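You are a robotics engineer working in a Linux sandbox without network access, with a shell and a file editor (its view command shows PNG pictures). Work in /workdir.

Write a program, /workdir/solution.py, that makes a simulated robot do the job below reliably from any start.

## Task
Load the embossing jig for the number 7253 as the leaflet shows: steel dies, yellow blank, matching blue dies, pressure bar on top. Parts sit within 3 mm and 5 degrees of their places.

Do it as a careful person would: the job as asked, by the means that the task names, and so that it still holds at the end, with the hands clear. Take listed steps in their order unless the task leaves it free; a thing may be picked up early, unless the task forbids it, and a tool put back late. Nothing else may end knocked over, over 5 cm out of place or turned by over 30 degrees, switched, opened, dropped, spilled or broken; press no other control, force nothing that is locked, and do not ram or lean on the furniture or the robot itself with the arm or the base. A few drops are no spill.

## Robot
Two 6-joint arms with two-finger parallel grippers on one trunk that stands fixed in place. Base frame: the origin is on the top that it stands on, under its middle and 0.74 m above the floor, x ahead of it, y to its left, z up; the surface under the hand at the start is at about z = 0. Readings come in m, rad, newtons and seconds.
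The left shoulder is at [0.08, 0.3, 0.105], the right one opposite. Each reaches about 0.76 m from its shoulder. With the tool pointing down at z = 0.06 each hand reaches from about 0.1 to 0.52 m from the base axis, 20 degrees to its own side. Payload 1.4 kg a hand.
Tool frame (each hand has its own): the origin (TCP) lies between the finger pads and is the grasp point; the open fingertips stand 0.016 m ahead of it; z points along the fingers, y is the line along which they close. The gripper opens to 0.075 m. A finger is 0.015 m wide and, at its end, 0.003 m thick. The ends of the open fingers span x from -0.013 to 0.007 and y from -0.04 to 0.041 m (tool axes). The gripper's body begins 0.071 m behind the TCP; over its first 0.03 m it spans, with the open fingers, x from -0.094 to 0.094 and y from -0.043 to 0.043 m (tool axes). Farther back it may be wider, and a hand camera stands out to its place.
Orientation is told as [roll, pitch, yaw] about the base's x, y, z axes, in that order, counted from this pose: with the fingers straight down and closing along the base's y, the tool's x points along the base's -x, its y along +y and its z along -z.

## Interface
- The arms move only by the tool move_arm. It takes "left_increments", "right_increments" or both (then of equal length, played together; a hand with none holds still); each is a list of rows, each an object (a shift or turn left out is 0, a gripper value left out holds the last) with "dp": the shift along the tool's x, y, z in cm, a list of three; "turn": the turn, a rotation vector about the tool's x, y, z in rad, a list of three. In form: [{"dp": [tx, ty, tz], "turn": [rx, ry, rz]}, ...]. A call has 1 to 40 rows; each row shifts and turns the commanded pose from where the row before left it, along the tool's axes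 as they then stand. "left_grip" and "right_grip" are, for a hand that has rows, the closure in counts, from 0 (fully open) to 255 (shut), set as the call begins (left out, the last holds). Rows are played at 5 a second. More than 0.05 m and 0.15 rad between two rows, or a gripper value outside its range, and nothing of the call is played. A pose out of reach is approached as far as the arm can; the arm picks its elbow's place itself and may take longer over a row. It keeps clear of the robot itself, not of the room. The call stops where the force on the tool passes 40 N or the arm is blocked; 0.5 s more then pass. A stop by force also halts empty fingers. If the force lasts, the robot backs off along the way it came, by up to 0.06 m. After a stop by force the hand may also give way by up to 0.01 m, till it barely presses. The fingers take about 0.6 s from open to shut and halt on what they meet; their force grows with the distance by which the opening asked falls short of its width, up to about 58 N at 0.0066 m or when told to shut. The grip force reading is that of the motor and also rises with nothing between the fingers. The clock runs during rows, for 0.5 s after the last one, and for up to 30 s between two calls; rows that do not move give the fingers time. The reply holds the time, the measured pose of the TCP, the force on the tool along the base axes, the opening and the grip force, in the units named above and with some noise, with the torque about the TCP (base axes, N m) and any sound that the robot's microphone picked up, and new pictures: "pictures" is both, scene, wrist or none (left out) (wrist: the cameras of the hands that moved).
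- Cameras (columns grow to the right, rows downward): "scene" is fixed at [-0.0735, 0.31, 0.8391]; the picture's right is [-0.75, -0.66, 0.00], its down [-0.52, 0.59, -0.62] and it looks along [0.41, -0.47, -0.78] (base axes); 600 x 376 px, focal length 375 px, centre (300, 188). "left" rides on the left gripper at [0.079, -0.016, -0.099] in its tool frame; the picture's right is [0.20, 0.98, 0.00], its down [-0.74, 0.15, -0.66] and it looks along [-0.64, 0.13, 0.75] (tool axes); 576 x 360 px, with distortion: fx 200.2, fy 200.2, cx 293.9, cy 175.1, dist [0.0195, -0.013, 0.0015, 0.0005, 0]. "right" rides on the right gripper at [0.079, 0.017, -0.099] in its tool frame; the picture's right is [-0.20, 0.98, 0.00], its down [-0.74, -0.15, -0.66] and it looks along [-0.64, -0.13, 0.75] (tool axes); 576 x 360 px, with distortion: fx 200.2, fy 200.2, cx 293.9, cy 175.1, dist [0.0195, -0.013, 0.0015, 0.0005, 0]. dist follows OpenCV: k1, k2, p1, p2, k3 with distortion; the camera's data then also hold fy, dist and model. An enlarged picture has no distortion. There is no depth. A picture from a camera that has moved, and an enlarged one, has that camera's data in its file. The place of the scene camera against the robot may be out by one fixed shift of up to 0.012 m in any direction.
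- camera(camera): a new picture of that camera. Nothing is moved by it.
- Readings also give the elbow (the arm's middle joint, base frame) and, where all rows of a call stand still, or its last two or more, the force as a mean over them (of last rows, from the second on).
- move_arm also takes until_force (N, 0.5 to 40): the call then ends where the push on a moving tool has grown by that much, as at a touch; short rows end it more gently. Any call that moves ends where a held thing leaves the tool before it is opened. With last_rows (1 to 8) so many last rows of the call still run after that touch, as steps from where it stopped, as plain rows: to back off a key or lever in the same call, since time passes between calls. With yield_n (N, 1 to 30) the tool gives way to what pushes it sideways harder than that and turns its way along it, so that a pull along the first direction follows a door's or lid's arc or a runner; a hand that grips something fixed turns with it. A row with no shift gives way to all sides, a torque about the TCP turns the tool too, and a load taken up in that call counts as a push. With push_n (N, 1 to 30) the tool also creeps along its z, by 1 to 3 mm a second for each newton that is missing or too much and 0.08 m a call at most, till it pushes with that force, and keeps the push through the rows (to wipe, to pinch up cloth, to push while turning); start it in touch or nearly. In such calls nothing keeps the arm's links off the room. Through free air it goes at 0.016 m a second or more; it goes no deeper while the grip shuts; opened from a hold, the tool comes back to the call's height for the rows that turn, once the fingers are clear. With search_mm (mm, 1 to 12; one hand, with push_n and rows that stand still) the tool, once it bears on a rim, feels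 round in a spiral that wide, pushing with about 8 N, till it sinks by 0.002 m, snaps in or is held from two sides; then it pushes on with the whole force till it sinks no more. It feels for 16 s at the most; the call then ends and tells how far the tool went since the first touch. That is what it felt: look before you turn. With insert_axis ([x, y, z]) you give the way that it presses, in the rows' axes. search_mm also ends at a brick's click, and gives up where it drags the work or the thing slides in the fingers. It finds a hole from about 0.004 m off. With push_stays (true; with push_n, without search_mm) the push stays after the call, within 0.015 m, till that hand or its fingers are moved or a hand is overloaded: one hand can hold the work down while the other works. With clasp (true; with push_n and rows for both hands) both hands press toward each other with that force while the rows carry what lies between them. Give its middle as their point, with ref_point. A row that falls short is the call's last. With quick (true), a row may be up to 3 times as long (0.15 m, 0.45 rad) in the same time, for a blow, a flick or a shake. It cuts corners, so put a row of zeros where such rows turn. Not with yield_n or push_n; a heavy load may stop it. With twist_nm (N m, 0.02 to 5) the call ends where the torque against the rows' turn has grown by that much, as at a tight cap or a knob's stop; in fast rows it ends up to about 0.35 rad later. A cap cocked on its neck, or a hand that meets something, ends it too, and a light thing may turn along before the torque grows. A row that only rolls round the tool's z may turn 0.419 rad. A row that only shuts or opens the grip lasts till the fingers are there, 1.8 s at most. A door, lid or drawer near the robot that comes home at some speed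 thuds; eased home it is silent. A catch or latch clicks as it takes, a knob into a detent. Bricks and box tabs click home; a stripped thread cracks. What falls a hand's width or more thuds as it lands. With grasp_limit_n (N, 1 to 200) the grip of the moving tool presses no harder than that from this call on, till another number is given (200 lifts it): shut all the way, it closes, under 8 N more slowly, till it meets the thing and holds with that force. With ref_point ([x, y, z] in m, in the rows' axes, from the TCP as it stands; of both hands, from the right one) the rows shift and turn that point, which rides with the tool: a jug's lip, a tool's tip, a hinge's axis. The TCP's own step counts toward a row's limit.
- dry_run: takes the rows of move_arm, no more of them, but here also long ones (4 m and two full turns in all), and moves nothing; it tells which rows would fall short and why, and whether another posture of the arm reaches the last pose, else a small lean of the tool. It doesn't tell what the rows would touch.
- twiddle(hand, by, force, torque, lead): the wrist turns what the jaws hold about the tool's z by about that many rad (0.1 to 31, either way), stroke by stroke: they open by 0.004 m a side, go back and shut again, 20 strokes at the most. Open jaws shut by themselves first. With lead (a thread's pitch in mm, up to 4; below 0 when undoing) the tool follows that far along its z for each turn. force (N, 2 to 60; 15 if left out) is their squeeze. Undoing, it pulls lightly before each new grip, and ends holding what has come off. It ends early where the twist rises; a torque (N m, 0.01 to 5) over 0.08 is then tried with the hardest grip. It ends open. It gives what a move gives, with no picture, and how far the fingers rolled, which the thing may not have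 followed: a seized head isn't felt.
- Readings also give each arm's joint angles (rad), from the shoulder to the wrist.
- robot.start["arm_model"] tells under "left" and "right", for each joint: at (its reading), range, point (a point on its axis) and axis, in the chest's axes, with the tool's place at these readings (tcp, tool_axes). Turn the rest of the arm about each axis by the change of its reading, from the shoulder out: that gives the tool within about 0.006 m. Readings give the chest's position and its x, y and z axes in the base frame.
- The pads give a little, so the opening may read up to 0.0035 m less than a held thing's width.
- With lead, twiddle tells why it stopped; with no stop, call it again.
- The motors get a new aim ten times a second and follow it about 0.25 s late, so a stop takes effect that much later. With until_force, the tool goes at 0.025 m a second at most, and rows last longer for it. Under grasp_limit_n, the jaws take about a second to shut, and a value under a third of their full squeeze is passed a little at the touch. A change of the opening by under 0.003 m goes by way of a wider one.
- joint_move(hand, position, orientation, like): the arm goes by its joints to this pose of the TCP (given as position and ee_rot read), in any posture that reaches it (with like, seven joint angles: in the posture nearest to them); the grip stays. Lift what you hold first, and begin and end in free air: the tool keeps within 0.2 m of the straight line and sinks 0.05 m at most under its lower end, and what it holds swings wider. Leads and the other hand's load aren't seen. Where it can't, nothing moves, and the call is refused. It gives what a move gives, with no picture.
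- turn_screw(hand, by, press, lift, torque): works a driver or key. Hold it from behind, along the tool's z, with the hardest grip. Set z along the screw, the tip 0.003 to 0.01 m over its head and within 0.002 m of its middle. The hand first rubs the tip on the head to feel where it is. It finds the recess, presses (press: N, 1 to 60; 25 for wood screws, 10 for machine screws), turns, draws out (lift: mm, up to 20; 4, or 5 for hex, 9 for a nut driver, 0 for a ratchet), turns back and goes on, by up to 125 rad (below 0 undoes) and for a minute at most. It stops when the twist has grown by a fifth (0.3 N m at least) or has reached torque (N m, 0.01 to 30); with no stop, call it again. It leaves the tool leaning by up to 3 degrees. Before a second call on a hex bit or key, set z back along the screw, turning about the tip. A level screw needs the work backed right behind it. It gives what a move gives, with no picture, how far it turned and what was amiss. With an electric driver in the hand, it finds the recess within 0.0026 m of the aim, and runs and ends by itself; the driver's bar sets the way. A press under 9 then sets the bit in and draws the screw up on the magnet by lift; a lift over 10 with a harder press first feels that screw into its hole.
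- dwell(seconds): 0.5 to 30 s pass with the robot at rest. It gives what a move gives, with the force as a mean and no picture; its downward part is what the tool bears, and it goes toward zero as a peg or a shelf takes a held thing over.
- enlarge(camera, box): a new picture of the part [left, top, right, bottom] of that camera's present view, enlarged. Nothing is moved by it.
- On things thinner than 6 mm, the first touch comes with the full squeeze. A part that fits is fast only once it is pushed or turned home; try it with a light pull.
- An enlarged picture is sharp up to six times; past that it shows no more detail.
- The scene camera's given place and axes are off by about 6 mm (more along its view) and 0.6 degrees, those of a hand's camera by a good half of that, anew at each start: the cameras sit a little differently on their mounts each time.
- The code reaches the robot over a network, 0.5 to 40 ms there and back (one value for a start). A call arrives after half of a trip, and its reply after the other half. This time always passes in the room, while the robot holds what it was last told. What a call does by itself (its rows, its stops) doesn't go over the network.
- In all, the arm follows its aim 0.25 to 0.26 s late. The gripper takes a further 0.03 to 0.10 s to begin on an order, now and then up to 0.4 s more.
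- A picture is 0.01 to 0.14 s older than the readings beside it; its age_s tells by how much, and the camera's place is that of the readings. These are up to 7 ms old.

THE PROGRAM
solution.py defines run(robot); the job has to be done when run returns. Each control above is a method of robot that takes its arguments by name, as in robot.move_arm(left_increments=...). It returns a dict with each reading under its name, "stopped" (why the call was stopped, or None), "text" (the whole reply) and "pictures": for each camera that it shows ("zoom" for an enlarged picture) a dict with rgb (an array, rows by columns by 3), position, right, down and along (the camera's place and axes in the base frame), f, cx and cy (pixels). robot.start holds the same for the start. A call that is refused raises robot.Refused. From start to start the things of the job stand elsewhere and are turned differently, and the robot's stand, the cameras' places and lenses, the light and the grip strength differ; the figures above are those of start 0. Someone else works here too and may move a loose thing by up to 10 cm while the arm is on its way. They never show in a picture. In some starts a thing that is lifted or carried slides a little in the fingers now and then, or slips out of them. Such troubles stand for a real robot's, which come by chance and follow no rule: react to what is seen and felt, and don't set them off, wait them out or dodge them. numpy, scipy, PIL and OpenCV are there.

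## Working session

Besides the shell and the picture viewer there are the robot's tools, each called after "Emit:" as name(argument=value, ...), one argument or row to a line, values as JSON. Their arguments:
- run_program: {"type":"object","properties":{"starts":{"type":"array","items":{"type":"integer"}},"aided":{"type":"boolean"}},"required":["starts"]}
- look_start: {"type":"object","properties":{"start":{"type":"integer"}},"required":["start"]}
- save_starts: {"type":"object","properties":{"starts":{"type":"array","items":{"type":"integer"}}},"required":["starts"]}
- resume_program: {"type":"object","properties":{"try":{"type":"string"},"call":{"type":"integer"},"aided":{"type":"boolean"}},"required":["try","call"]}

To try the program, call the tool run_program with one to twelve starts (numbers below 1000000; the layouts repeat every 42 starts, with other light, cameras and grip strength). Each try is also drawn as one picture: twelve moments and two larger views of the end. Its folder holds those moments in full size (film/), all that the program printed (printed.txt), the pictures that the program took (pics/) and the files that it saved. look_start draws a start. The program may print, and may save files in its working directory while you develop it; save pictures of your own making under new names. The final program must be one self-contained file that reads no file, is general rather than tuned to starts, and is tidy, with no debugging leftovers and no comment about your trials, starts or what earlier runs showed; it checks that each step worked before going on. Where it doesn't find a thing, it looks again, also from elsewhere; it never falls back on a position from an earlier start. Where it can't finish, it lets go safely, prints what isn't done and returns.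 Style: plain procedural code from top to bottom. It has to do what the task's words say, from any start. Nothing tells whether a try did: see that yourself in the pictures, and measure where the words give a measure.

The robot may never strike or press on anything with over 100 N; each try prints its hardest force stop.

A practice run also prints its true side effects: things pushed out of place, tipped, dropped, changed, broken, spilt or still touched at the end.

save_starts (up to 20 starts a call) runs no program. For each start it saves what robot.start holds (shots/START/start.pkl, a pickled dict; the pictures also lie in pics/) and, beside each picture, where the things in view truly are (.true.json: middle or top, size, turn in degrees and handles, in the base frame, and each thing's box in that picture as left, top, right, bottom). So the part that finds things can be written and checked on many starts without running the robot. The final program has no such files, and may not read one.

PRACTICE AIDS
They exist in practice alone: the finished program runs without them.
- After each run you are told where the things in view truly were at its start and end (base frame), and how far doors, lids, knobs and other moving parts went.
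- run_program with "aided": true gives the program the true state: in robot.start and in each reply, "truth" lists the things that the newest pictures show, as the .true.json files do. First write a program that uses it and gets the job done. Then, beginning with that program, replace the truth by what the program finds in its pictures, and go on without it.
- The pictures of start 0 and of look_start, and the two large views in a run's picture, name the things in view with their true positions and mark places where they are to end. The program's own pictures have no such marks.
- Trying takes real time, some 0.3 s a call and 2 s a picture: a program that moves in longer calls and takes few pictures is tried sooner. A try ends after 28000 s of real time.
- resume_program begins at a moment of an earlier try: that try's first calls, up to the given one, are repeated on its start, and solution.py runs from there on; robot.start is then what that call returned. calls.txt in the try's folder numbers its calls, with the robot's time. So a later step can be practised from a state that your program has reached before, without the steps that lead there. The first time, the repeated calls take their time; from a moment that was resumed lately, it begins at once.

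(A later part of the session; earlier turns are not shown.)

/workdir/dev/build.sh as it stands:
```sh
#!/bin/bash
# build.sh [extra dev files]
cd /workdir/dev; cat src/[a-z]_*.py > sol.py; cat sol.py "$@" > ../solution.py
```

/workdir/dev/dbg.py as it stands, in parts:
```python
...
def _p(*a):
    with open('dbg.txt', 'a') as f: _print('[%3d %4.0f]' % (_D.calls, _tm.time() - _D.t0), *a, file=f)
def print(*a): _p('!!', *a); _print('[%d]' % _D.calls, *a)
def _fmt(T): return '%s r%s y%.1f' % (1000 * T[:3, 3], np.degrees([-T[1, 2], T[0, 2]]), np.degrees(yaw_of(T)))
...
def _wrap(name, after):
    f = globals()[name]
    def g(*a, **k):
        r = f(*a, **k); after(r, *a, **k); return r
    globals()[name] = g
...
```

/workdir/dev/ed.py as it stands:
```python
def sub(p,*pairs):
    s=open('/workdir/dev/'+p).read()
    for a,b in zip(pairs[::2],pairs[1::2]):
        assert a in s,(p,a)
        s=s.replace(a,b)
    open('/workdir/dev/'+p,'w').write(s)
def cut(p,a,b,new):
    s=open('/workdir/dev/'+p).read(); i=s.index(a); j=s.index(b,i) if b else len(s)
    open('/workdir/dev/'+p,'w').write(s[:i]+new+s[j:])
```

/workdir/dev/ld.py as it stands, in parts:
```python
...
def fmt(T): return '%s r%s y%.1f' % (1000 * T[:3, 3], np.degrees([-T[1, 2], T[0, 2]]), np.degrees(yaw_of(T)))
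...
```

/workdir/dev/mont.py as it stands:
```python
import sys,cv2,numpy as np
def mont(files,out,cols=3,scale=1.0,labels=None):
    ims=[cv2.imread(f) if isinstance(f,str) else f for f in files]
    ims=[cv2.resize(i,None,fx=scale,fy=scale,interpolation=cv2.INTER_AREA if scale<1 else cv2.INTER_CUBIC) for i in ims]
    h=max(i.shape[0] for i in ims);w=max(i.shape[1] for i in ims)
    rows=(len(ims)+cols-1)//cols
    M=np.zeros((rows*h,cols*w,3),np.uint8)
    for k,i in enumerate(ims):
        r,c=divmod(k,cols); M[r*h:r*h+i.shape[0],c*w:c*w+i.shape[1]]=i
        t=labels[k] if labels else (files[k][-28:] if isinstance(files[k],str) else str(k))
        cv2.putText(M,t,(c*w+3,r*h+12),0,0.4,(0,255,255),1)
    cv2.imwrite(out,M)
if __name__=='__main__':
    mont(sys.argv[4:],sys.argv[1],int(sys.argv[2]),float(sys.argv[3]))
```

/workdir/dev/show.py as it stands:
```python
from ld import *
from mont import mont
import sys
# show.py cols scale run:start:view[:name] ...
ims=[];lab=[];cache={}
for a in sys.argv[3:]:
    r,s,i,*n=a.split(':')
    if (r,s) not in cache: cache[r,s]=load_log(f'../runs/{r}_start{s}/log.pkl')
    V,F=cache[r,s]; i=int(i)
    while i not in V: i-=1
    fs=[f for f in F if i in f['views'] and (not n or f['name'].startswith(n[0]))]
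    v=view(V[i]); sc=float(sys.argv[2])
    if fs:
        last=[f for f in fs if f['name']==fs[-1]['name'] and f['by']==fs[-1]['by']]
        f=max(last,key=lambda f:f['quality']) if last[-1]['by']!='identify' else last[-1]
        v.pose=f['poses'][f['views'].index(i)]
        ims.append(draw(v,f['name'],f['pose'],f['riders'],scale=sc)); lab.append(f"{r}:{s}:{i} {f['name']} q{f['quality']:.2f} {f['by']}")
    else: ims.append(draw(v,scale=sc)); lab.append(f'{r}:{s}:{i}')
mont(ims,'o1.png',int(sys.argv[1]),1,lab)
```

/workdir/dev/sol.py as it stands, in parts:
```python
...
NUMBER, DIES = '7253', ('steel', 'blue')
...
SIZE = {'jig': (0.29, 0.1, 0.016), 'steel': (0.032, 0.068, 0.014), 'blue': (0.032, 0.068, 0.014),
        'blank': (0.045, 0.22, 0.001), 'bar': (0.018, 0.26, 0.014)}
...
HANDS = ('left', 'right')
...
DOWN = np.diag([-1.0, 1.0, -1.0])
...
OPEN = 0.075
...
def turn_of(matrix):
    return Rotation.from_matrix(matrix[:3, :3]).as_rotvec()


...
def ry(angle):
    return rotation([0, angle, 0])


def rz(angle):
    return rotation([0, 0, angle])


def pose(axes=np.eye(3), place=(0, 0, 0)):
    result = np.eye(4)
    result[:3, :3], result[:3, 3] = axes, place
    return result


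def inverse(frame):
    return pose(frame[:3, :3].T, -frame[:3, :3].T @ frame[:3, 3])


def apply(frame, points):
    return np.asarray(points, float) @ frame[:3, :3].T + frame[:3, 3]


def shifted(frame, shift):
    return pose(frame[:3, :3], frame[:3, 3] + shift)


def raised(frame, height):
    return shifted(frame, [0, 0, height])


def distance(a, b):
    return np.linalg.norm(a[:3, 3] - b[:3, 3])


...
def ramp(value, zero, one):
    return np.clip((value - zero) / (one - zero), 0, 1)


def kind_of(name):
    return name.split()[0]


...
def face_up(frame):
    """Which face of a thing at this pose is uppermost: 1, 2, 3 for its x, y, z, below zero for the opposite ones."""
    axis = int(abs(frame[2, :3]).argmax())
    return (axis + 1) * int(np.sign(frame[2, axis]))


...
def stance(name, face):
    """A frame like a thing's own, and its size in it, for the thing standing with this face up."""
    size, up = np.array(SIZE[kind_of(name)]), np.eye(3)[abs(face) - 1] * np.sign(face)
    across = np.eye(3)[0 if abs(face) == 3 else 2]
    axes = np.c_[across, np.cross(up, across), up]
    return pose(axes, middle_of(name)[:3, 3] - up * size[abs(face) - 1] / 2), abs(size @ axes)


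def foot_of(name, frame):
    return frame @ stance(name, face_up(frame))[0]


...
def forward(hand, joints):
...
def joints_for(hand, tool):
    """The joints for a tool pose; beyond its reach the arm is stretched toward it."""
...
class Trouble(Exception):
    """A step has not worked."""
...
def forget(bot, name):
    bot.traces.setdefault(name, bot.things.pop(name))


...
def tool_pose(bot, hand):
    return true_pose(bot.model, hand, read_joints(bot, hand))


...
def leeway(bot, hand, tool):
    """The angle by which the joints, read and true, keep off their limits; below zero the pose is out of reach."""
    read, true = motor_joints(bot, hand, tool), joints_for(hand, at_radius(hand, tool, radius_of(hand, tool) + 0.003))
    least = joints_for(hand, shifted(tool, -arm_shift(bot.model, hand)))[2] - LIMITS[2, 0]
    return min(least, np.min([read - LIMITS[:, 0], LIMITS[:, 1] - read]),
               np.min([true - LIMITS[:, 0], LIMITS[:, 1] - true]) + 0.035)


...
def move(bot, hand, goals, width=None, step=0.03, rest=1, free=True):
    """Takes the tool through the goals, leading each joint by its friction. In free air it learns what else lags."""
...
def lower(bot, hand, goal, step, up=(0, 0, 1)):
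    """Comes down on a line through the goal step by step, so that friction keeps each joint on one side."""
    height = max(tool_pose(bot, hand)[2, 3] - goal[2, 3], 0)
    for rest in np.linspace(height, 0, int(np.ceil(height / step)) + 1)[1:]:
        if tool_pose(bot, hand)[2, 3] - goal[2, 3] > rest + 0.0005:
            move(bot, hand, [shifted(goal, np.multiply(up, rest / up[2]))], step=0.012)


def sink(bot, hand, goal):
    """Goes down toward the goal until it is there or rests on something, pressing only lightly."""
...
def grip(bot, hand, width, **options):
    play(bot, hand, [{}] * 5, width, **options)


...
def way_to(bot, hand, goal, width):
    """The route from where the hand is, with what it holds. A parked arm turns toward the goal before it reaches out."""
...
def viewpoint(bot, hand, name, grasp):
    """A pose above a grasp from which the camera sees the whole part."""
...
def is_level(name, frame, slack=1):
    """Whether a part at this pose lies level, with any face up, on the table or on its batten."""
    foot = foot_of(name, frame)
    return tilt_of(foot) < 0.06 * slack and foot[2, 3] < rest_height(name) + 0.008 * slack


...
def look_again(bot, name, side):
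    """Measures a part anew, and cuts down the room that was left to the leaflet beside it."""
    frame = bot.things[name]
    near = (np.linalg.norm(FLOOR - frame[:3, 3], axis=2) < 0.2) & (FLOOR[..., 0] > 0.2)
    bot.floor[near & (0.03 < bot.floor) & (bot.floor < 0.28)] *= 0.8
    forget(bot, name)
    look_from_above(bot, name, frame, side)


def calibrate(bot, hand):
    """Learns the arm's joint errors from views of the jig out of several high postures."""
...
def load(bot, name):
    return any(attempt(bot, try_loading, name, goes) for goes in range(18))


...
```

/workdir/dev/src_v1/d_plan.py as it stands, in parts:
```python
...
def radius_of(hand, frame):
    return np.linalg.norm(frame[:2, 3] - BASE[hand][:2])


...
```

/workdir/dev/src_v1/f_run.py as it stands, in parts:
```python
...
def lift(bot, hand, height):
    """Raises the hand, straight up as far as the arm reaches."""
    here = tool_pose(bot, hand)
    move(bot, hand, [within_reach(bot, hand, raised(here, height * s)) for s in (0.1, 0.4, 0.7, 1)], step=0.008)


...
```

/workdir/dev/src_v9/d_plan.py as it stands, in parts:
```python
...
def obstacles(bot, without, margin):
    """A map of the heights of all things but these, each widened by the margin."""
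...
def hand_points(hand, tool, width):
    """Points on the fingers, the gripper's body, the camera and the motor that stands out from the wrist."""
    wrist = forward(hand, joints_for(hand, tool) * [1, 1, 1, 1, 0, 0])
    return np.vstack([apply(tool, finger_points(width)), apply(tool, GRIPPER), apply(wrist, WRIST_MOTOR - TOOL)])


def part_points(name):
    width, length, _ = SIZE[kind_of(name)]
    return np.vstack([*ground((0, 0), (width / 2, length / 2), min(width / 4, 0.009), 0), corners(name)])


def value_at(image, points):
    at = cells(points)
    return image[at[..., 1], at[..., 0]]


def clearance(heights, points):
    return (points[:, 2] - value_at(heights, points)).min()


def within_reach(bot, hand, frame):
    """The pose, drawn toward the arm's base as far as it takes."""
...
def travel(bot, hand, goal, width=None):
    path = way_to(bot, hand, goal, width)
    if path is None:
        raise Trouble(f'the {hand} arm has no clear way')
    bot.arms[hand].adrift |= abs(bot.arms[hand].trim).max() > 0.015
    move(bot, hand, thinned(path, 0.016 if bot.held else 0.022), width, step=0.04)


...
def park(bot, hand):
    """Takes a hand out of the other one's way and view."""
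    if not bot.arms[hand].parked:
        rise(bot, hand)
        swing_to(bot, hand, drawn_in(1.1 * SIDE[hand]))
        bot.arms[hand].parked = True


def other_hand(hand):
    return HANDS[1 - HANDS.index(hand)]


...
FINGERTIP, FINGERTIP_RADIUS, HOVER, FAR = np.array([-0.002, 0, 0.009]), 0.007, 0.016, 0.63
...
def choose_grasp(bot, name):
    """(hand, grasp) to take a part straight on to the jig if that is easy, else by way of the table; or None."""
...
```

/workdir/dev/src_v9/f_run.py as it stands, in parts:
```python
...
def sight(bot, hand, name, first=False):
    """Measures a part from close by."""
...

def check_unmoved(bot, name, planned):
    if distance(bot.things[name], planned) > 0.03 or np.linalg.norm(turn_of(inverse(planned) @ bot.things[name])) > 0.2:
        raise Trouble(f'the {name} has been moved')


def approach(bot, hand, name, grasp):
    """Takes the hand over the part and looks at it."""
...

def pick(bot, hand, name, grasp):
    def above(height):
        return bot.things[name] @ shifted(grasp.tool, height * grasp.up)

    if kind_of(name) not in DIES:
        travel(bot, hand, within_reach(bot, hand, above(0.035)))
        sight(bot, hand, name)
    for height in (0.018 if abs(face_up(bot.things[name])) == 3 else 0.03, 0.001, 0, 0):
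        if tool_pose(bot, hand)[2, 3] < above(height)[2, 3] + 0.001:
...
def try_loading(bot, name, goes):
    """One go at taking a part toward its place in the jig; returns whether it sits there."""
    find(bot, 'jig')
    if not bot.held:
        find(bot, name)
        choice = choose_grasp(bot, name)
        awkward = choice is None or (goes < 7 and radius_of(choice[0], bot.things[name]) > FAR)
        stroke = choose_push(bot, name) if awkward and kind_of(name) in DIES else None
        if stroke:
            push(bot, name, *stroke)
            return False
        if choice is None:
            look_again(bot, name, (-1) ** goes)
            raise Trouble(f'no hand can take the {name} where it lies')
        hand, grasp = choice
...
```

```bash
cd /workdir/dev; cat > z35.py <<'E'
from ld import *
import sys
for s,a,b in ((48,376,384),(48,402,408),(48,428,434),(49,466,475),(51,386,395)):
    L=pickle.load(open(f'../runs/036_start{s}/log.pkl','rb'))
    print('==',s)
    for k,d in L:
        if k=='move' and a<=d['id']<=b:
            print(d['id'],d['by'],d['rows'],'cmd',1000*forward(d['hand'],d['cmd'])[:3,3],'read',1000*forward(d['hand'],d['q'])[:3,3],'F',np.array(d['F']),'w%.1f'%(1000*d['w']))
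        if k=='view' and a<=d['id']<=b: print(d['id'],'view tool',fmt(d['tool']))
E
python z35.py; python show.py 3 1 036:48:379 036:48:404 036:48:430 036:49:471 036:49:474 036:51:391
```

```text
== 48
376 lower 2 cmd [403.8  20.3  24.6] read [403.4  20.6  30.4] F [-0.6 -0.9  0.9] w64.9
377 lower 2 cmd [404.1  20.4  19.1] read [405.1  21.3  27.4] F [ 0.1 -0.5  0.7] w64.9
378 lower 2 cmd [403.4  19.9  12.6] read [405.3  21.9  20.1] F [-0.2  1.2  0. ] w64.9
379 view tool [403.7  24.1  14.9] r[-0.3  0. ] y111.3
380 pick 6 cmd [402.4  19.4   8.4] read [403.8  21.8  16. ] F [1.4 1.2 3.6] w64.9
381 pick 5 cmd [402.4  19.4   8.4] read [402.   20.6  15.9] F [-0.6  0.6  2.4] w44.1
382 lift 8 cmd [403.4  21.2  46.9] read [403.8  20.8  33.7] F [0.3 0.3 0.2] w24.2
383 check_hold 5 cmd [403.4  21.2  46.9] read [403.   21.   33.8] F [-1.2  0.6  0.3] w52.5
== 48
402 lower 2 cmd [396.   13.6  16.8] read [397.3  14.4  24.3] F [-0.3  0.   1.2] w65.4
403 lower 2 cmd [394.8  14.4  11.7] read [396.1  14.5  18.9] F [0.6 0.2 0.1] w65.4
404 view tool [394.9  16.4  15. ] r[-9.2 -4. ] y113.1
405 pick 6 cmd [394.2  15.6   5.7] read [395.8  16.2  15.9] F [-0.4 -0.7  2.1] w65.4
406 pick 5 cmd [394.2  15.6   5.7] read [394.2  15.4  15.4] F [-0.9 -0.4  2.4] w44.0
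407 lift 8 cmd [396.1  17.3  46.4] read [396.   16.3  28.8] F [-0.7  0.1  0.4] w24.3
408 check_hold 5 cmd [396.1  17.3  46.4] read [396.2  16.1  28.7] F [ 0.2  0.2 -0.3] w52.4
== 48
428 lower 2 cmd [387.5  17.3  27.2] read [383.   15.5  25.3] F [ 0.4 -0.5  0.6] w64.8
429 lower 2 cmd [387.2  17.5  21.5] read [383.1  15.6  21.5] F [-1.1  0.6  0. ] w64.8
430 view tool [385.   17.   15.1] r[9.1 4.3] y115.2
431 pick 6 cmd [387.6  18.   15.4] read [383.8  15.8  19.3] F [ 0.7 -0.5  3.6] w64.8
432 pick 5 cmd [387.6  18.   15.4] read [383.2  14.9  19.3] F [ 0.9 -1.4  3.4] w43.8
433 lift 8 cmd [389.7  15.   57.5] read [384.3  12.7  36.4] F [-1.1  1.1 -0.3] w29.4
434 check_hold 5 cmd [389.7  15.   57.5] read [384.1  13.   36.4] F [-1.1  0.2 -0.5] w52.2
== 49
466 lower 2 cmd [426.9 -53.5  25. ] read [426.9 -54.1  27. ] F [1.3 1.1 0.2] w64.8
467 lower 2 cmd [427.4 -53.3  21.5] read [426.5 -54.2  24.7] F [-2.8 -1.6 -0.6] w64.8
468 view tool [427.4 -54.6  18.1] r[0.1 0.1] y-81.6
469 lower 2 cmd [428.1 -53.4  19.2] read [428.5 -53.9  22.8] F [-1.6 -0.1  1.3] w64.8
470 view tool [429.4 -54.3  16.2] r[ 0.  -0.1] y-81.8
471 pick 5 cmd [429.1 -53.6  19.4] read [428.9 -54.2  19.7] F [1.4 1.3 0.5] w64.8
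472 pick 5 cmd [429.1 -53.6  19.4] read [428.  -54.5  19.8] F [-0.7 -0.8  0.1] w43.9
473 lift 8 cmd [430.4 -51.9  54.2] read [429.2 -53.7  44.5] F [-0.4  0.9 -0.9] w43.9
474 view tool [430.2 -54.1  37.9] r[-0.2  0.1] y-81.7
475 travel 20 cmd [ 241.3 -211.7  102.8] read [ 241.1 -211.4  104.9] F [-0.1  0.2  0.5] w43.9
== 51
386 lower 2 cmd [459.6 -48.   14.8] read [459.8 -46.4  21.4] F [-0.3  0.3  0.8] w64.9
387 view tool [462.3 -56.7  13.1] r[-10.1  -0.1] y-87.4
388 lower 2 cmd [459.4 -48.4  11.9] read [459.9 -46.9  20.2] F [-1.1 -0.6  0.9] w64.9
389 view tool [462.4 -57.2  11.9] r[-10.1  -0.3] y-87.5
390 lower 2 cmd [459.5 -49.2   9.8] read [460.1 -47.   20. ] F [-0.7  0.2  3. ] w64.9
391 view tool [462.6 -57.3  11.7] r[-10.1  -0.3] y-87.5
392 pick 5 cmd [459.5 -49.2   9.8] read [459.5 -47.4  19.8] F [-1.6 -1.3  3.2] w44.0
393 lift 8 cmd [462.  -47.3  49.1] read [460.5 -47.   47. ] F [-2.4 -1.8 -0.2] w44.0
394 view tool [463.1 -57.2  38.7] r[-10.1  -0.3] y-87.7
395 travel 14 cmd [344.7 -73.7 104.3] read [345.7 -75.2  99.9] F [1.4 0.4 0.8] w44.0
```

View /workdir/dev/o1.png

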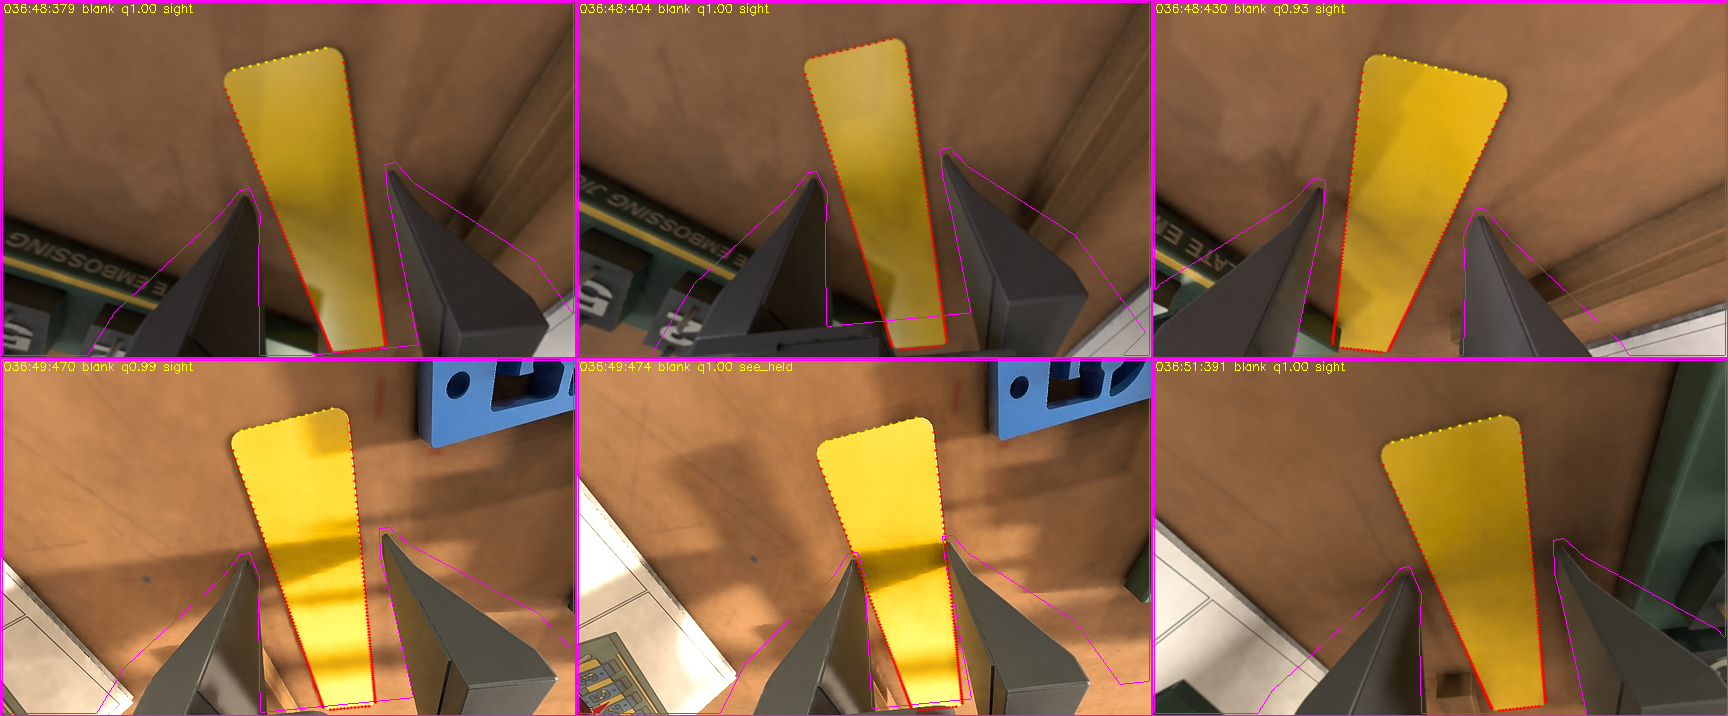

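```bash
cd /workdir/dev; cat ed.py opt2.py; cat >> src/d_plan.py <<'E'


def gap_to_jig(bot, name, frame):
    points = apply(inverse(bot.things['jig']) @ frame, part_points(name))
    return (abs(points[:, :2]) - np.divide(SIZE['jig'][:2], 2)).max(1).min()


def choose_drag(bot, name):
    """(hand, tool pose in the part's frame, shift) to draw the blank or the bar away from the jig, or None."""
    frame, heights, options = bot.things[name], obstacles(bot, [name], 0.004), []
    points, (foot, size) = apply(frame, part_points(name)), stance(name, face_up(frame))
    open_ground = points[value_at(heights, points) == 0]
    for angle, length in product(np.arange(16) * np.pi / 8, np.arange(0.02, 0.15, 0.015)):
        shift = length * rz(angle)[:, 0]
        met = sum(np.count_nonzero(value_at(heights, open_ground + s * shift)) for s in np.linspace(0, 1, 9))
        cost = 20 * length + met / 10 + 4 * ramp(gap_to_jig(bot, name, shifted(frame, shift)), 0.025, 0)
        options += [(cost + 20 * abs(along) + abs(pitch - 0.2), shift, along, pitch)
                    for along, pitch in product((0, 0.04, -0.04, 0.08, -0.08), (0.2, 0.6, -0.2))]
    for (_, shift, along, pitch), hand, heading in product(sorted(options, key=lambda option: option[0])[:400],
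                                                           sorted(HANDS, key=lambda hand: radius_of(hand, frame)), (1, -1)):
        axes = rz(heading * np.pi / 2) @ ry(-pitch) @ DOWN
        hold = foot @ pose(axes, [0, along, size[2] + FINGERTIP_RADIUS] - axes @ FINGERTIP)
        stroke = [raised(frame @ hold, 0.03), frame @ hold, shifted(frame @ hold, shift)]
        if all(leeway(bot, hand, tool) > 0.05 and clearance(heights, hand_points(hand, tool, 0)) > 0 for tool in stroke):
            return hand, hold, shift
    return None
E
python - <<'E'
from ed import *
sub('src/f_run.py','''def check_unmoved(''','''def drag(bot, name, hand, hold, shift):
    """Draws a long part along the table with the shut fingertips pressed on its top."""
    planned = bot.things[name]
    park(bot, other_hand(hand))
    travel(bot, hand, within_reach(bot, hand, raised(planned @ hold, 0.07)), OPEN)
    sight(bot, hand, name, first=True)
    check_unmoved(bot, name, planned)
    tool = bot.things[name] @ hold
    grip(bot, hand, 0.0)
    lower(bot, hand, raised(tool, 0.006), 0.008)
    sink(bot, hand, raised(tool, -0.01))
    bot.things[name] = shifted(bot.things[name], shift)
    forget(bot, name)
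    move(bot, hand, [shifted(raised(tool_pose(bot, hand), -0.008), shift)], step=0.004, free=False)
    lift(bot, hand, 0.07)
    grip(bot, hand, OPEN)


def check_unmoved(''','''        choice = choose_grasp(bot, name)
        awkward''','''        frame = bot.things[name]
        wedged = kind_of(name) not in DIES and foot_of(name, frame)[2, 3] < 0.008 and gap_to_jig(bot, name, frame) < 0.012
        stroke = choose_drag(bot, name) if wedged and is_level(name, frame, 2) and goes % 3 < 2 else None
        if stroke:
            drag(bot, name, *stroke)
            return False
        choice = choose_grasp(bot, name)
        awkward''')
E
cat >> dbg.py <<'E'
_wrap('choose_drag', lambda r, b, n: _p('DRAG', n, *((r[0], 1000 * r[1][:3, 3], 'shift', 1000 * r[2]) if r else ('none',)), 'at', _fmt(b.things[n]), 'gap %.0f' % (1000 * gap_to_jig(b, n, b.things[n]))))
E
./build.sh; cat > z36.py <<'E'
from ld import *
import time
for s in (44,48):
    d,c=pickle.load(open(f'../runs/036_start{s}/state_end.pkl','rb')); bot=SimpleNamespace(**d)
    print(c, fmt(bot.things['blank']), gap_to_jig(bot,'blank',bot.things['blank']))
    t=time.time(); r=choose_drag(bot,'blank'); print(r[0], fmt(r[1]), 1000*r[2], time.time()-t, gap_to_jig(bot,'blank',shifted(bot.things['blank'],r[2])))
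E
python z36.py
```

```text
def sub(p,*pairs):
    s=open('/workdir/dev/'+p).read()
    for a,b in zip(pairs[::2],pairs[1::2]):
        assert a in s,(p,a)
        s=s.replace(a,b)
    open('/workdir/dev/'+p,'w').write(s)
def cut(p,a,b,new):
    s=open('/workdir/dev/'+p).read(); i=s.index(a); j=s.index(b,i) if b else len(s)
    open('/workdir/dev/'+p,'w').write(s[:i]+new+s[j:])
VERBOSE=1; STOP='steel 2'; BUDGET=260; RESUME='/workdir/dev/st_21.pkl'
922 [421.7   3.1  -1.3] r[ 0.1 -0.8] y-0.6 0.0018710204628135385
right [-0.  -3.7 16.4] r[-11.4   0. ] y-90.0 [ 24.9 -60.1   0. ] 0.034302711486816406 0.027159788376380195
845 [384.1 -61.7  -1.5] r[-0.  0.] y57.2 -0.0030415604201136093
right [-0.  -3.7 16.4] r[-11.4   0. ] y-90.0 [24.7 24.7  0. ] 0.03209829330444336 0.026881844929628335
```

```bash
cd /workdir/dev; cp ../runs/036_start44/state_end.pkl st_44.pkl; cp ../runs/036_start48/state_end.pkl st_48.pkl; echo "VERBOSE=1; STOP='blue 7'; BUDGET=200; RESUME='/workdir/dev/st_44.pkl'" > opt2.py; ./build.sh dbg.py opt2.py
```

```text
(no output)
```

Emit:
resume_program(
  try="036_start44",
  call=922,
  aided=true,
)

```text
start 44: the program ran to its end; ended at 1348 s after 124 calls; force stops 0; side effects: none; picture: runs/037_start44/film.png
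truly, at the start (base frame, m): embossing jig middle [0.345, -0.03, 0.036], turned -90.0 degrees; plate blank middle [0.488, 0.168, 0.019], turned -99.0 degrees; pressure bar middle [0.506, -0.163, 0.007], turned 79.0 degrees; steel die middle [0.214, 0.048, 0.008], turned -68.0 degrees; steel die middle [0.294, 0.262, 0.008], turned 113.0 degrees; steel die middle [0.318, 0.177, 0.008], turned 118.0 degrees; steel die middle [0.174, 0.17, 0.008], turned 170.0 degrees; nylon die middle [0.121, -0.067, 0.007], turned -36.0 degrees; nylon die middle [0.257, -0.323, 0.007], turned 179.0 degrees; nylon die middle [0.293, -0.459, 0.007], turned 149.0 degrees; nylon die middle [0.214, -0.018, 0.007], turned 94.0 degrees; wooden batten middle [0.488, 0.168, 0.009], turned -99.0 degrees; reflective tape roll middle [0.61, 0.43, 0.013], turned -180.0 degrees; reflective tape roll middle [0.62, -0.46, 0.013], turned 180.0 degrees; reflective tape roll middle [0.71, 0.38, 0.013], turned 180.0 degrees; reflective tape roll middle [0.62, 0.55, 0.013], turned -180.0 degrees
truly, at the end (base frame, m): embossing jig middle [0.345, -0.03, 0.036], turned -90.0 degrees; plate blank middle [0.345, -0.029, 0.037], turned -90.0 degrees; pressure bar middle [0.506, -0.163, 0.007], turned 79.0 degrees; steel die middle [0.345, 0.045, 0.029], turned -90.0 degrees; steel die middle [0.345, -0.005, 0.029], turned -90.0 degrees; steel die middle [0.345, -0.055, 0.029], turned -90.0 degrees; steel die middle [0.345, -0.105, 0.029], turned -90.0 degrees; nylon die middle [0.121, -0.067, 0.007], turned -36.0 degrees; nylon die middle [0.257, -0.323, 0.007], turned 179.0 degrees; nylon die middle [0.293, -0.459, 0.007], turned 149.0 degrees; nylon die middle [0.214, -0.018, 0.007], turned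 94.0 degrees; wooden batten middle [0.488, 0.168, 0.009], turned -99.0 degrees; embossing leaflet middle [0.668, -0.01, 0.133], turned -94.0 degrees; printing screen middle [0.405, 0.69, 0.01], turned -87.0 degrees
[925] The blank has been moved.
[932] No hand can take the blank where it lies.
[966] The fingers have not got down beside the blank.
```

```bash
cd /workdir/runs; grep -v anchor 037_start44/dbg.txt | cut -c1-200 | head -60
```

```text
[922    0] === LOAD blank call 922
[922    0] DRAG blank right [-0.  -3.7 16.4] shift [ 24.9 -60.1   0. ] at [421.7   3.1  -1.3] r[ 0.1 -0.8] y-0.6 gap 2
[925    7]  sight [426.4  33.5 -20.8] r[-0.8 -0.2] y-0.7 TRUE[418 5 z0 y-90 t180] tool [ -3.3 -39.1 107. ] q0.82
[925    7] !! The blank has been moved.
[926    9] DRAG blank none at [426.4  33.5 -20.8] r[-0.8 -0.2] y-0.7 gap 6
[932   26]  NEAR left blank [419.6  12.4  18. ] r[0. 0.] y-1.4 tilt 0 TRUE[418 5 z0 y-90 t180] q0.95
[932   26] !! No hand can take the blank where it lies.
[933   26] GRASP blank left cost 4.4 span 45 z-axis [-20.5 -17.4 -96.3] at [419.6  12.4  18. ] r[0. 0.] y-1.4
[935   30]  sight [420.    6.5   1.3] r[0. 0.] y-0.6 TRUE[418 5 z0 y-90 t180] tool [-31.9 107.5  93. ] q0.33
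[937   32]  sight [420.3   3.4  -0.2] r[0. 0.] y-1.0 TRUE[418 5 z0 y-90 t180] tool [ 1.4 58.1 48.2] q1.00
[943   37]  sight [420.5   3.1  -0.4] r[0. 0.] y-1.0 TRUE[418 5 z0 y-90 t180] tool [ 1.4 53.5 27.7] q1.00
[950   46]  sight [420.4   2.9  -1.5] r[0. 0.] y-1.1 TRUE[418 5 z0 y-90 t180] tool [ 1.3 53.8 28.3] q1.00
[958   57]  sight [420.4   3.   -1.8] r[0. 0.] y-1.0 TRUE[418 5 z0 y-90 t180] tool [ 1.3 53.8 28.4] q1.00
[966   71]  sight [420.8   3.5  -1.7] r[0. 0.] y-1.0 TRUE[418 5 z0 y-90 t180] tool [ 1.3 53.9 28.4] q1.00
[966   71] !! The fingers have not got down beside the blank.
[967   74] DRAG blank right [-0.  -3.7 16.4] shift [ 24.9 -60.1   0. ] at [420.8   3.5  -1.7] r[0. 0.] y-1.0 gap 0
[972   88]  sight [420.2   4.3   1. ] r[0. 0.] y-0.6 TRUE[418 5 z0 y-90 t180] tool [ 3.1 -7.9 88.4] q0.93
[992  111] GRASP blank right cost 0.0 span 45 z-axis [   0.    0. -100.] at [438.3 -44.2  18. ] r[-0.  0.] y179.2
[994  113]  sight [439.7 -32.    0.6] r[-0.  0.] y179.1 TRUE[437 -28 z0 y-90 t180] tool [ 3.  79.7 95.7] q0.96
[997  115]  sight [438.3 -28.7  -0.1] r[-0.  0.] y179.5 TRUE[437 -28 z0 y-90 t180] tool [ 0.1 56.5 46.7] q1.00
[1002  119]  sight [438.4 -28.3  -0.1] r[-0.  0.] y179.4 TRUE[437 -28 z0 y-90 t180] tool [ 0.9 52.5 28.3] q1.00
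[1007  122]  sight [438.5 -28.2   0.3] r[-0.  0.] y179.4 TRUE[437 -28 z0 y-90 t180] tool [-0.6 51.3 12.5] q1.00
[1009  124]  sight [438.3 -28.1   0.3] r[-0.  0.] y179.5 TRUE[437 -28 z0 y-90 t180] tool [-0.6 51.3 12.5] q1.00
[1012  129]  held [-51.5   0.1  12.3] n [  -1.    1. -100.] True w43.9
[1015  133]  both z [80.5 78.4] rel [ 1.1  2.7 47.8] r[ 0.7 -0.8] y-0.1 q 0.89 1.00 Fz -0 in [-51.4   0.2  12.3] TRUE[343 -32 z83 y-90 t179]
[1020  138]  both z [74.2 74.4] rel [ 0.5 -0.5 42.4] r[-0.   0.2] y0.0 q 0.90 1.00 Fz 1 in [-51.4   0.2  12.3] TRUE[344 -29 z78 y-90 t179]
[1027  145]  both z [57.2 58. ] rel [ 1.   0.4 25.7] r[-0.3  0.2] y0.1 q 0.91 1.00 Fz 0 in [-51.4   0.1  12.3] TRUE[344 -30 z61 y-90 t179]
[1031  149]  both z [53.5 53.3] rel [-0.3  0.2 21.4] r[0.1 0.1] y-0.0 q 0.91 1.00 Fz 0 in [-51.3   0.2  12.3] TRUE[345 -29 z57 y-90 t180]
[1038  157]  both z [37.8 37.9] rel [-0.4  0.   6.2] r[-0.  1.] y-0.1 q 0.88 0.98 Fz 0 in [-51.4   0.1  12.4] TRUE[345 -30 z42 y-90 t179]
[1041  161]  both z [32.3 32.5] rel [-0.5 -0.6  0.8] r[-0.1  1. ] y-0.1 q 0.84 0.98 Fz 4 in [-51.5   0.1  12.4] TRUE[345 -29 z36 y-90 t179]
[1046  167] SEATED blank [-0.2 -0.7  0.8] r[-0.1  1.5] y-0.1 q0.99 jig [347.  -31.4   5.3] r[-0.4  0.1] y-90.2 TRUE[345 -30 z0 y-90 t0]
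[1046  167] end
```

```bash
cd /workdir/dev; python - <<'E'
from ed import *
sub('src/f_run.py','''    if distance(bot.things[name], planned) > 0.03 or np.linalg.norm(turn_of(inverse(planned) @ bot.things[name])) > 0.2:
        raise Trouble(f'the {name} has been moved')
''','''    frame = bot.things[name]
    turn, height = np.linalg.norm(turn_of(inverse(planned) @ frame)), abs(frame[2, 3] - planned[2, 3])
    if distance(frame, planned) > 0.03 or turn > 0.2 or height > 0.012:
        raise Trouble(f'the {name} does not lie as expected')
''')
E
echo "VERBOSE=1; STOP='blue 7'; BUDGET=200; RESUME='/workdir/dev/st_48.pkl'" > opt2.py; ./build.sh dbg.py opt2.py; python show.py 3 1 037:44:925 037:44:997 037:44:1046 036:44:396 036:44:398 036:49:509
```

```text
(no output)
```

View /workdir/dev/o1.png

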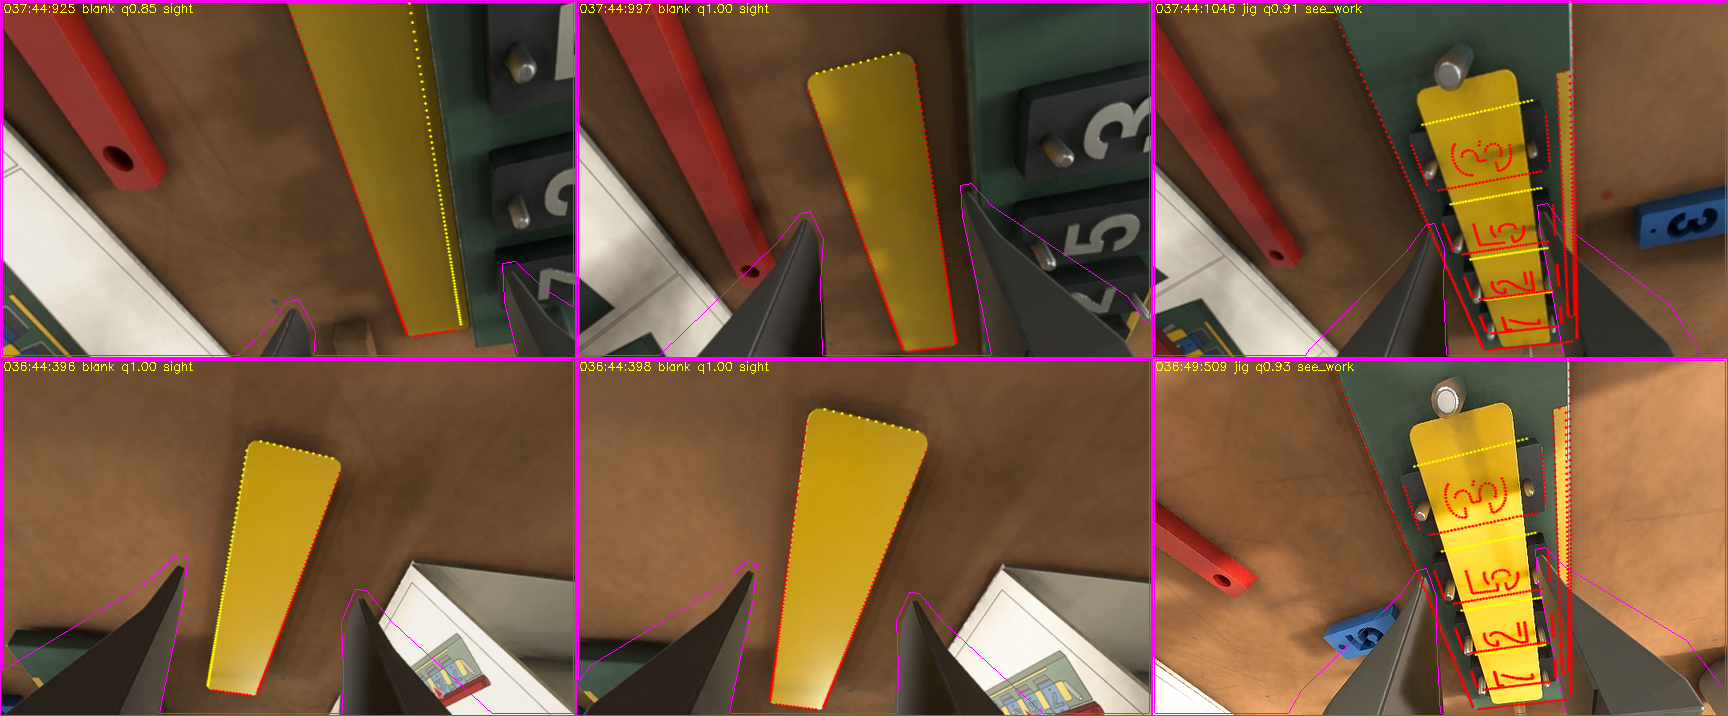

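```bash
cd /workdir/dev; python - <<'E'
from ed import *
cut('src/f_run.py','def drag(','def check_unmoved(','')
sub('src/f_run.py','''def pick(bot''','''def drag(bot, name, hand, press, shift):
    """Draws a long part along the table with the shut fingertips pressed on its top."""
    park(bot, other_hand(hand))
    approach(bot, hand, name, press)
    tool = bot.things[name] @ press.tool
    travel(bot, hand, raised(tool, 0.03), 0.0)
    lower(bot, hand, raised(tool, 0.006), 0.008)
    sink(bot, hand, raised(tool, -0.01))
    bot.things[name] = shifted(bot.things[name], shift)
    forget(bot, name)
    move(bot, hand, [shifted(raised(tool_pose(bot, hand), -0.008), shift)], step=0.004, free=False)
    lift(bot, hand, 0.07)
    grip(bot, hand, OPEN)


def pick(bot''')
cut('src/d_plan.py','def choose_drag(',None,'''def choose_drag(bot, name):
    """(hand, press, shift) to draw the blank or the bar from beside or under the jig, or None; a press is like a grasp."""
    frame, heights, shifts = bot.things[name], obstacles(bot, [name], 0.004), []
    points, (foot, size) = apply(frame, part_points(name)), stance(name, face_up(frame))
    points = points[value_at(heights, points) == 0]
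    for angle, length in product(np.arange(16) * np.pi / 8, np.arange(0.02, 0.15, 0.015)):
        shift = length * rz(angle)[:, 0]
        met = sum(np.count_nonzero(value_at(heights, points + s * shift)) for s in np.linspace(0, 1, 9))
        shifts.append((20 * length + met / 10 + 4 * ramp(gap_to_jig(bot, name, shifted(frame, shift)), 0.025, 0), shift))
    for (_, shift), along, pitch, hand, heading in product(
            sorted(shifts, key=lambda entry: entry[0])[:20], (0, 0.04, -0.04, 0.08, -0.08), (0.2, 0.6, -0.2),
            sorted(HANDS, key=lambda hand: radius_of(hand, frame)), (1, -1)):
        axes = rz(heading * np.pi / 2) @ ry(-pitch) @ DOWN
        tool = foot @ pose(axes, [0, along, size[2] + FINGERTIP_RADIUS] - axes @ FINGERTIP)
        if all(leeway(bot, hand, there) > 0.05 and clearance(heights, hand_points(hand, there, 0)) > 0
               for there in (raised(frame @ tool, 0.03), frame @ tool, shifted(frame @ tool, shift))):
            return hand, SimpleNamespace(tool=tool, wide=OPEN), shift
    return None
''')
sub('dbg.py','1000 * r[1][:3, 3], \'shift\'','1000 * r[1].tool[:3, 3], \'shift\'')
E
./build.sh dbg.py opt2.py
```

```text
(no output)
```

Emit:
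resume_program(
  try="036_start48",
  call=845,
  aided=true,
)

```text
start 48: the program ran to its end; ended at 1388 s after 195 calls; force stops 0; side effects: none; picture: runs/038_start48/film.png
truly, at the start (base frame, m): embossing jig middle [0.271, -0.083, 0.036], turned 154.0 degrees; plate blank middle [0.487, 0.033, 0.019], turned -92.0 degrees; pressure bar middle [0.512, -0.273, 0.007], turned -85.0 degrees; steel die middle [0.152, 0.178, 0.008], turned 163.0 degrees; steel die middle [0.347, 0.089, 0.008], turned -175.0 degrees; steel die middle [0.141, 0.089, 0.008], turned 46.0 degrees; steel die middle [0.298, 0.28, 0.008], turned 104.0 degrees; nylon die middle [0.204, -0.464, 0.007], turned 49.0 degrees; nylon die middle [0.349, -0.34, 0.007], turned -156.0 degrees; nylon die middle [0.421, -0.477, 0.007], turned -93.0 degrees; nylon die middle [0.259, -0.358, 0.007], turned 101.0 degrees; reflective tape roll middle [0.61, 0.33, 0.013], turned -180.0 degrees; reflective tape roll middle [0.62, 0.45, 0.013], turned -180.0 degrees; wooden batten middle [0.487, 0.033, 0.009], turned -92.0 degrees; printing screen middle [0.405, 0.59, 0.01], turned -87.0 degrees; embossing leaflet middle [0.674, -0.108, 0.133], turned -92.0 degrees
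truly, at the end (base frame, m): embossing jig middle [0.271, -0.083, 0.036], turned 154.0 degrees; plate blank middle [0.386, -0.06, 0.001], turned -33.0 degrees; pressure bar middle [0.512, -0.273, 0.007], turned -85.0 degrees; steel die middle [0.339, -0.116, 0.029], turned 154.0 degrees; steel die middle [0.294, -0.094, 0.029], turned 153.0 degrees; steel die middle [0.249, -0.072, 0.029], turned 154.0 degrees; steel die middle [0.204, -0.05, 0.029], turned 154.0 degrees; nylon die middle [0.204, -0.464, 0.007], turned 49.0 degrees; nylon die middle [0.349, -0.34, 0.007], turned -156.0 degrees; nylon die middle [0.421, -0.477, 0.007], turned -93.0 degrees; nylon die middle [0.259, -0.358, 0.007], turned 101.0 degrees; printing screen middle [0.405, 0.59, 0.01], turned -87.0 degrees
[845] The right arm has no clear way.
[845] The right arm has no clear way.
[874] The fingers have not got down beside the blank.
[875] The right arm has no clear way.
[876] The right arm has no clear way.
[905] The fingers have not got down beside the blank.
[906] The right arm has no clear way.
[907] The right arm has no clear way.
[939] The fingers have not got down beside the blank.
[943] The right arm has no clear way.
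[943] The right arm has no clear way.
[972] The fingers have not got down beside the blank.
[974] The right arm has no clear way.
[975] The right arm has no clear way.
[1005] The fingers have not got down beside the blank.
[1008] The right arm has no clear way.
[1008] The right arm has no clear way.
[1036] The fingers have not got down beside the blank.
[1040] Not done: blank, blue 7, blue 2, blue 5, blue 3, bar.
```

```bash
cd /workdir/runs; grep -v anchor 038_start48/dbg.txt | cut -c1-200 | head -30; tail -32 ../dev/src/d_plan.py
```

```text
[845    0] === LOAD blank call 845
[845    0] DRAG blank right [-0.  -3.7 16.4] shift [24.7 24.7  0. ] at [384.1 -61.7  -1.5] r[-0.  0.] y57.2 gap -3
[845    0] !! The right arm has no clear way.
[845    0] DRAG blank right [-0.  -3.7 16.4] shift [24.7 24.7  0. ] at [384.1 -61.7  -1.5] r[-0.  0.] y57.2 gap -3
[845    0] !! The right arm has no clear way.
[846    1] GRASP blank right cost 0.0 span 45 z-axis [   0.    0. -100.] at [384.1 -61.7  -1.5] r[-0.  0.] y57.2
[849    8]  sight [388.2 -62.2  -0.4] r[-0.  0.] y57.4 TRUE[386 -60 z0 y-33 t0] tool [ -1.7 -67.   85.9] q0.87
[851   10]  sight [386.9 -59.7  -0.6] r[-0.  0.] y57.7 TRUE[386 -60 z0 y-33 t0] tool [ -2.7 -55.8  46.5] q0.85
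[855   13]  sight [386.7 -59.4  -0.6] r[-0.  0.] y57.7 TRUE[386 -60 z0 y-33 t0] tool [ -0.4 -51.8  33.4] q0.86
[861   20]  sight [387.3 -60.6  -1.4] r[-0.  0.] y57.5 TRUE[386 -60 z0 y-33 t0] tool [ -0.5 -51.4  33.7] q0.87
[867   27]  sight [387.3 -60.3  -1.7] r[-0.  0.] y57.4 TRUE[386 -60 z0 y-33 t0] tool [ -0.5 -51.4  33.6] q0.87
[874   35]  sight [387.4 -60.8  -1.3] r[-0.  0.] y57.5 TRUE[386 -60 z0 y-33 t0] tool [ -0.6 -51.7  33.6] q0.87
[874   35] !! The fingers have not got down beside the blank.
[875   37] DRAG blank right [-0.  -3.7 16.4] shift [ 0. 35.  0.] at [387.4 -60.8  -1.3] r[-0.  0.] y57.5 gap -1
[875   37] !! The right arm has no clear way.
[876   38] DRAG blank right [-0.  -3.7 16.4] shift [ 0. 35.  0.] at [387.4 -60.8  -1.3] r[-0.  0.] y57.5 gap -1
[876   38] !! The right arm has no clear way.
[877   39] GRASP blank right cost 0.2 span 45 z-axis [ -0.  -17.4 -98.5] at [387.4 -60.8  -1.3] r[-0.  0.] y57.5
[879   41]  sight [387.1 -59.9   0.4] r[-0.  0.] y57.7 TRUE[386 -60 z0 y-33 t0] tool [ -1.8 -54.6  79.2] q0.88
[881   42]  sight [386.8 -59.1  -0.2] r[-0.  0.] y57.7 TRUE[386 -60 z0 y-33 t0] tool [  0.4 -50.5  53.6] q0.88
[887   46]  sight [386.7 -59.4   0.3] r[-0.  0.] y57.8 TRUE[386 -60 z0 y-33 t0] tool [  1.  -50.6  34.1] q0.85
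[892   52]  sight [386.8 -60.2  -1.4] r[-0.  0.] y57.4 TRUE[386 -60 z0 y-33 t0] tool [  1.1 -50.2  34.1] q0.86
[898   59]  sight [386.5 -60.   -1.3] r[-0.  0.] y57.4 TRUE[386 -60 z0 y-33 t0] tool [  0.9 -50.5  34.4] q0.86
[905   67]  sight [387.1 -60.1  -0.7] r[-0.  0.] y57.4 TRUE[386 -60 z0 y-33 t0] tool [  0.8 -50.5  34.4] q0.85
[905   67] !! The fingers have not got down beside the blank.
[906   68] DRAG blank right [-0.  -3.7 16.4] shift [ 0. 35.  0.] at [387.1 -60.1  -0.7] r[-0.  0.] y57.4 gap -0
[906   69] !! The right arm has no clear way.
[907   69] DRAG blank right [-0.  -3.7 16.4] shift [ 0. 35.  0.] at [387.1 -60.1  -0.7] r[-0.  0.] y57.4 gap -0
[907   70] !! The right arm has no clear way.
[910   75] GRASP blank left cost 0.4 span 45 z-axis [ -0.  -17.4 -98.5] at [387.1 -60.1  -0.7] r[-0.  0.] y57.4
            return first
        for shift, stroke in pushes_from(bot, hand, name, frame, heights):
            moved = shifted(frame, shift)
            if first or way_to(bot, hand, within_reach(bot, hand, raised(stroke[0], 0.03)), 0):
                queue.append((abs(radius_of(hand, moved) - 0.4) + 0.02 * count, count + 1, moved,
                              first or (hand, stroke, shift)))
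    return None


def gap_to_jig(bot, name, frame):
    points = apply(inverse(bot.things['jig']) @ frame, part_points(name))
    return (abs(points[:, :2]) - np.divide(SIZE['jig'][:2], 2)).max(1).min()


def choose_drag(bot, name):
    """(hand, press, shift) to draw the blank or the bar from beside or under the jig, or None; a press is like a grasp."""
    frame, heights, shifts = bot.things[name], obstacles(bot, [name], 0.004), []
    points, (foot, size) = apply(frame, part_points(name)), stance(name, face_up(frame))
    points = points[value_at(heights, points) == 0]
    for angle, length in product(np.arange(16) * np.pi / 8, np.arange(0.02, 0.15, 0.015)):
        shift = length * rz(angle)[:, 0]
        met = sum(np.count_nonzero(value_at(heights, points + s * shift)) for s in np.linspace(0, 1, 9))
        shifts.append((20 * length + met / 10 + 4 * ramp(gap_to_jig(bot, name, shifted(frame, shift)), 0.025, 0), shift))
    for (_, shift), along, pitch, hand, heading in product(
            sorted(shifts, key=lambda entry: entry[0])[:20], (0, 0.04, -0.04, 0.08, -0.08), (0.2, 0.6, -0.2),
            sorted(HANDS, key=lambda hand: radius_of(hand, frame)), (1, -1)):
        axes = rz(heading * np.pi / 2) @ ry(-pitch) @ DOWN
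        tool = foot @ pose(axes, [0, along, size[2] + FINGERTIP_RADIUS] - axes @ FINGERTIP)
        if all(leeway(bot, hand, there) > 0.05 and clearance(heights, hand_points(hand, there, 0)) > 0
               for there in (raised(frame @ tool, 0.03), frame @ tool, shifted(frame @ tool, shift))):
            return hand, SimpleNamespace(tool=tool, wide=OPEN), shift
    return None
```

```bash
cd /workdir/dev; cat > z36.py <<'E'
from ld import *
import time
for s in (44,48):
    d,c=pickle.load(open(f'st_{s}.pkl','rb')); bot=SimpleNamespace(**d)
    print(c, fmt(bot.things['blank']), gap_to_jig(bot,'blank',bot.things['blank']))
    t=time.time(); r=choose_drag(bot,'blank'); print(r[0], fmt(r[1].tool), 1000*r[2], time.time()-t, gap_to_jig(bot,'blank',shifted(bot.things['blank'],r[2])))
    v=viewpoint(bot,r[0],'blank',r[1]); print('view',fmt(v),np.degrees(joints_for(r[0],v)),leeway(bot,r[0],v), np.degrees(joints_for(r[0],bot.things['blank']@r[1].tool)))
    t=time.time(); print(way_to(bot,r[0],v,OPEN) is not None, time.time()-t)
E
./build.sh; python z36.py
```

```text
922 [421.7   3.1  -1.3] r[ 0.1 -0.8] y-0.6 0.0018710204628135385
right [-0.  -3.7 16.4] r[-11.4   0. ] y-90.0 [ 24.9 -60.1   0. ] 0.03467726707458496 0.027159788376380195
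view [420.7 -83.1  85.1] r[-11.4   0.9] y-90.5 [32.3 32.8 70.3 69.9  9.2 56.8] 0.329765139174677 [40.7 46.8 62.9 62.   8.1 48.4]
True 0.012779712677001953
845 [384.1 -61.7  -1.5] r[-0.  0.] y57.2 -0.0030415604201136093
right [-0.  -3.7 16.4] r[-11.4   0. ] y-90.0 [24.7 24.7  0. ] 0.03221249580383301 0.026881844929628335
view [ 457.  -108.6   84.9] r[-6.2 -9.6] y-32.8 [ 26.9  40.7  57.4  87.8   9.9 120.9] -0.047448188443661055 [ 37.2  32.6  86.6  64.8  10.8 110.4]
False 0.1382005214691162
```

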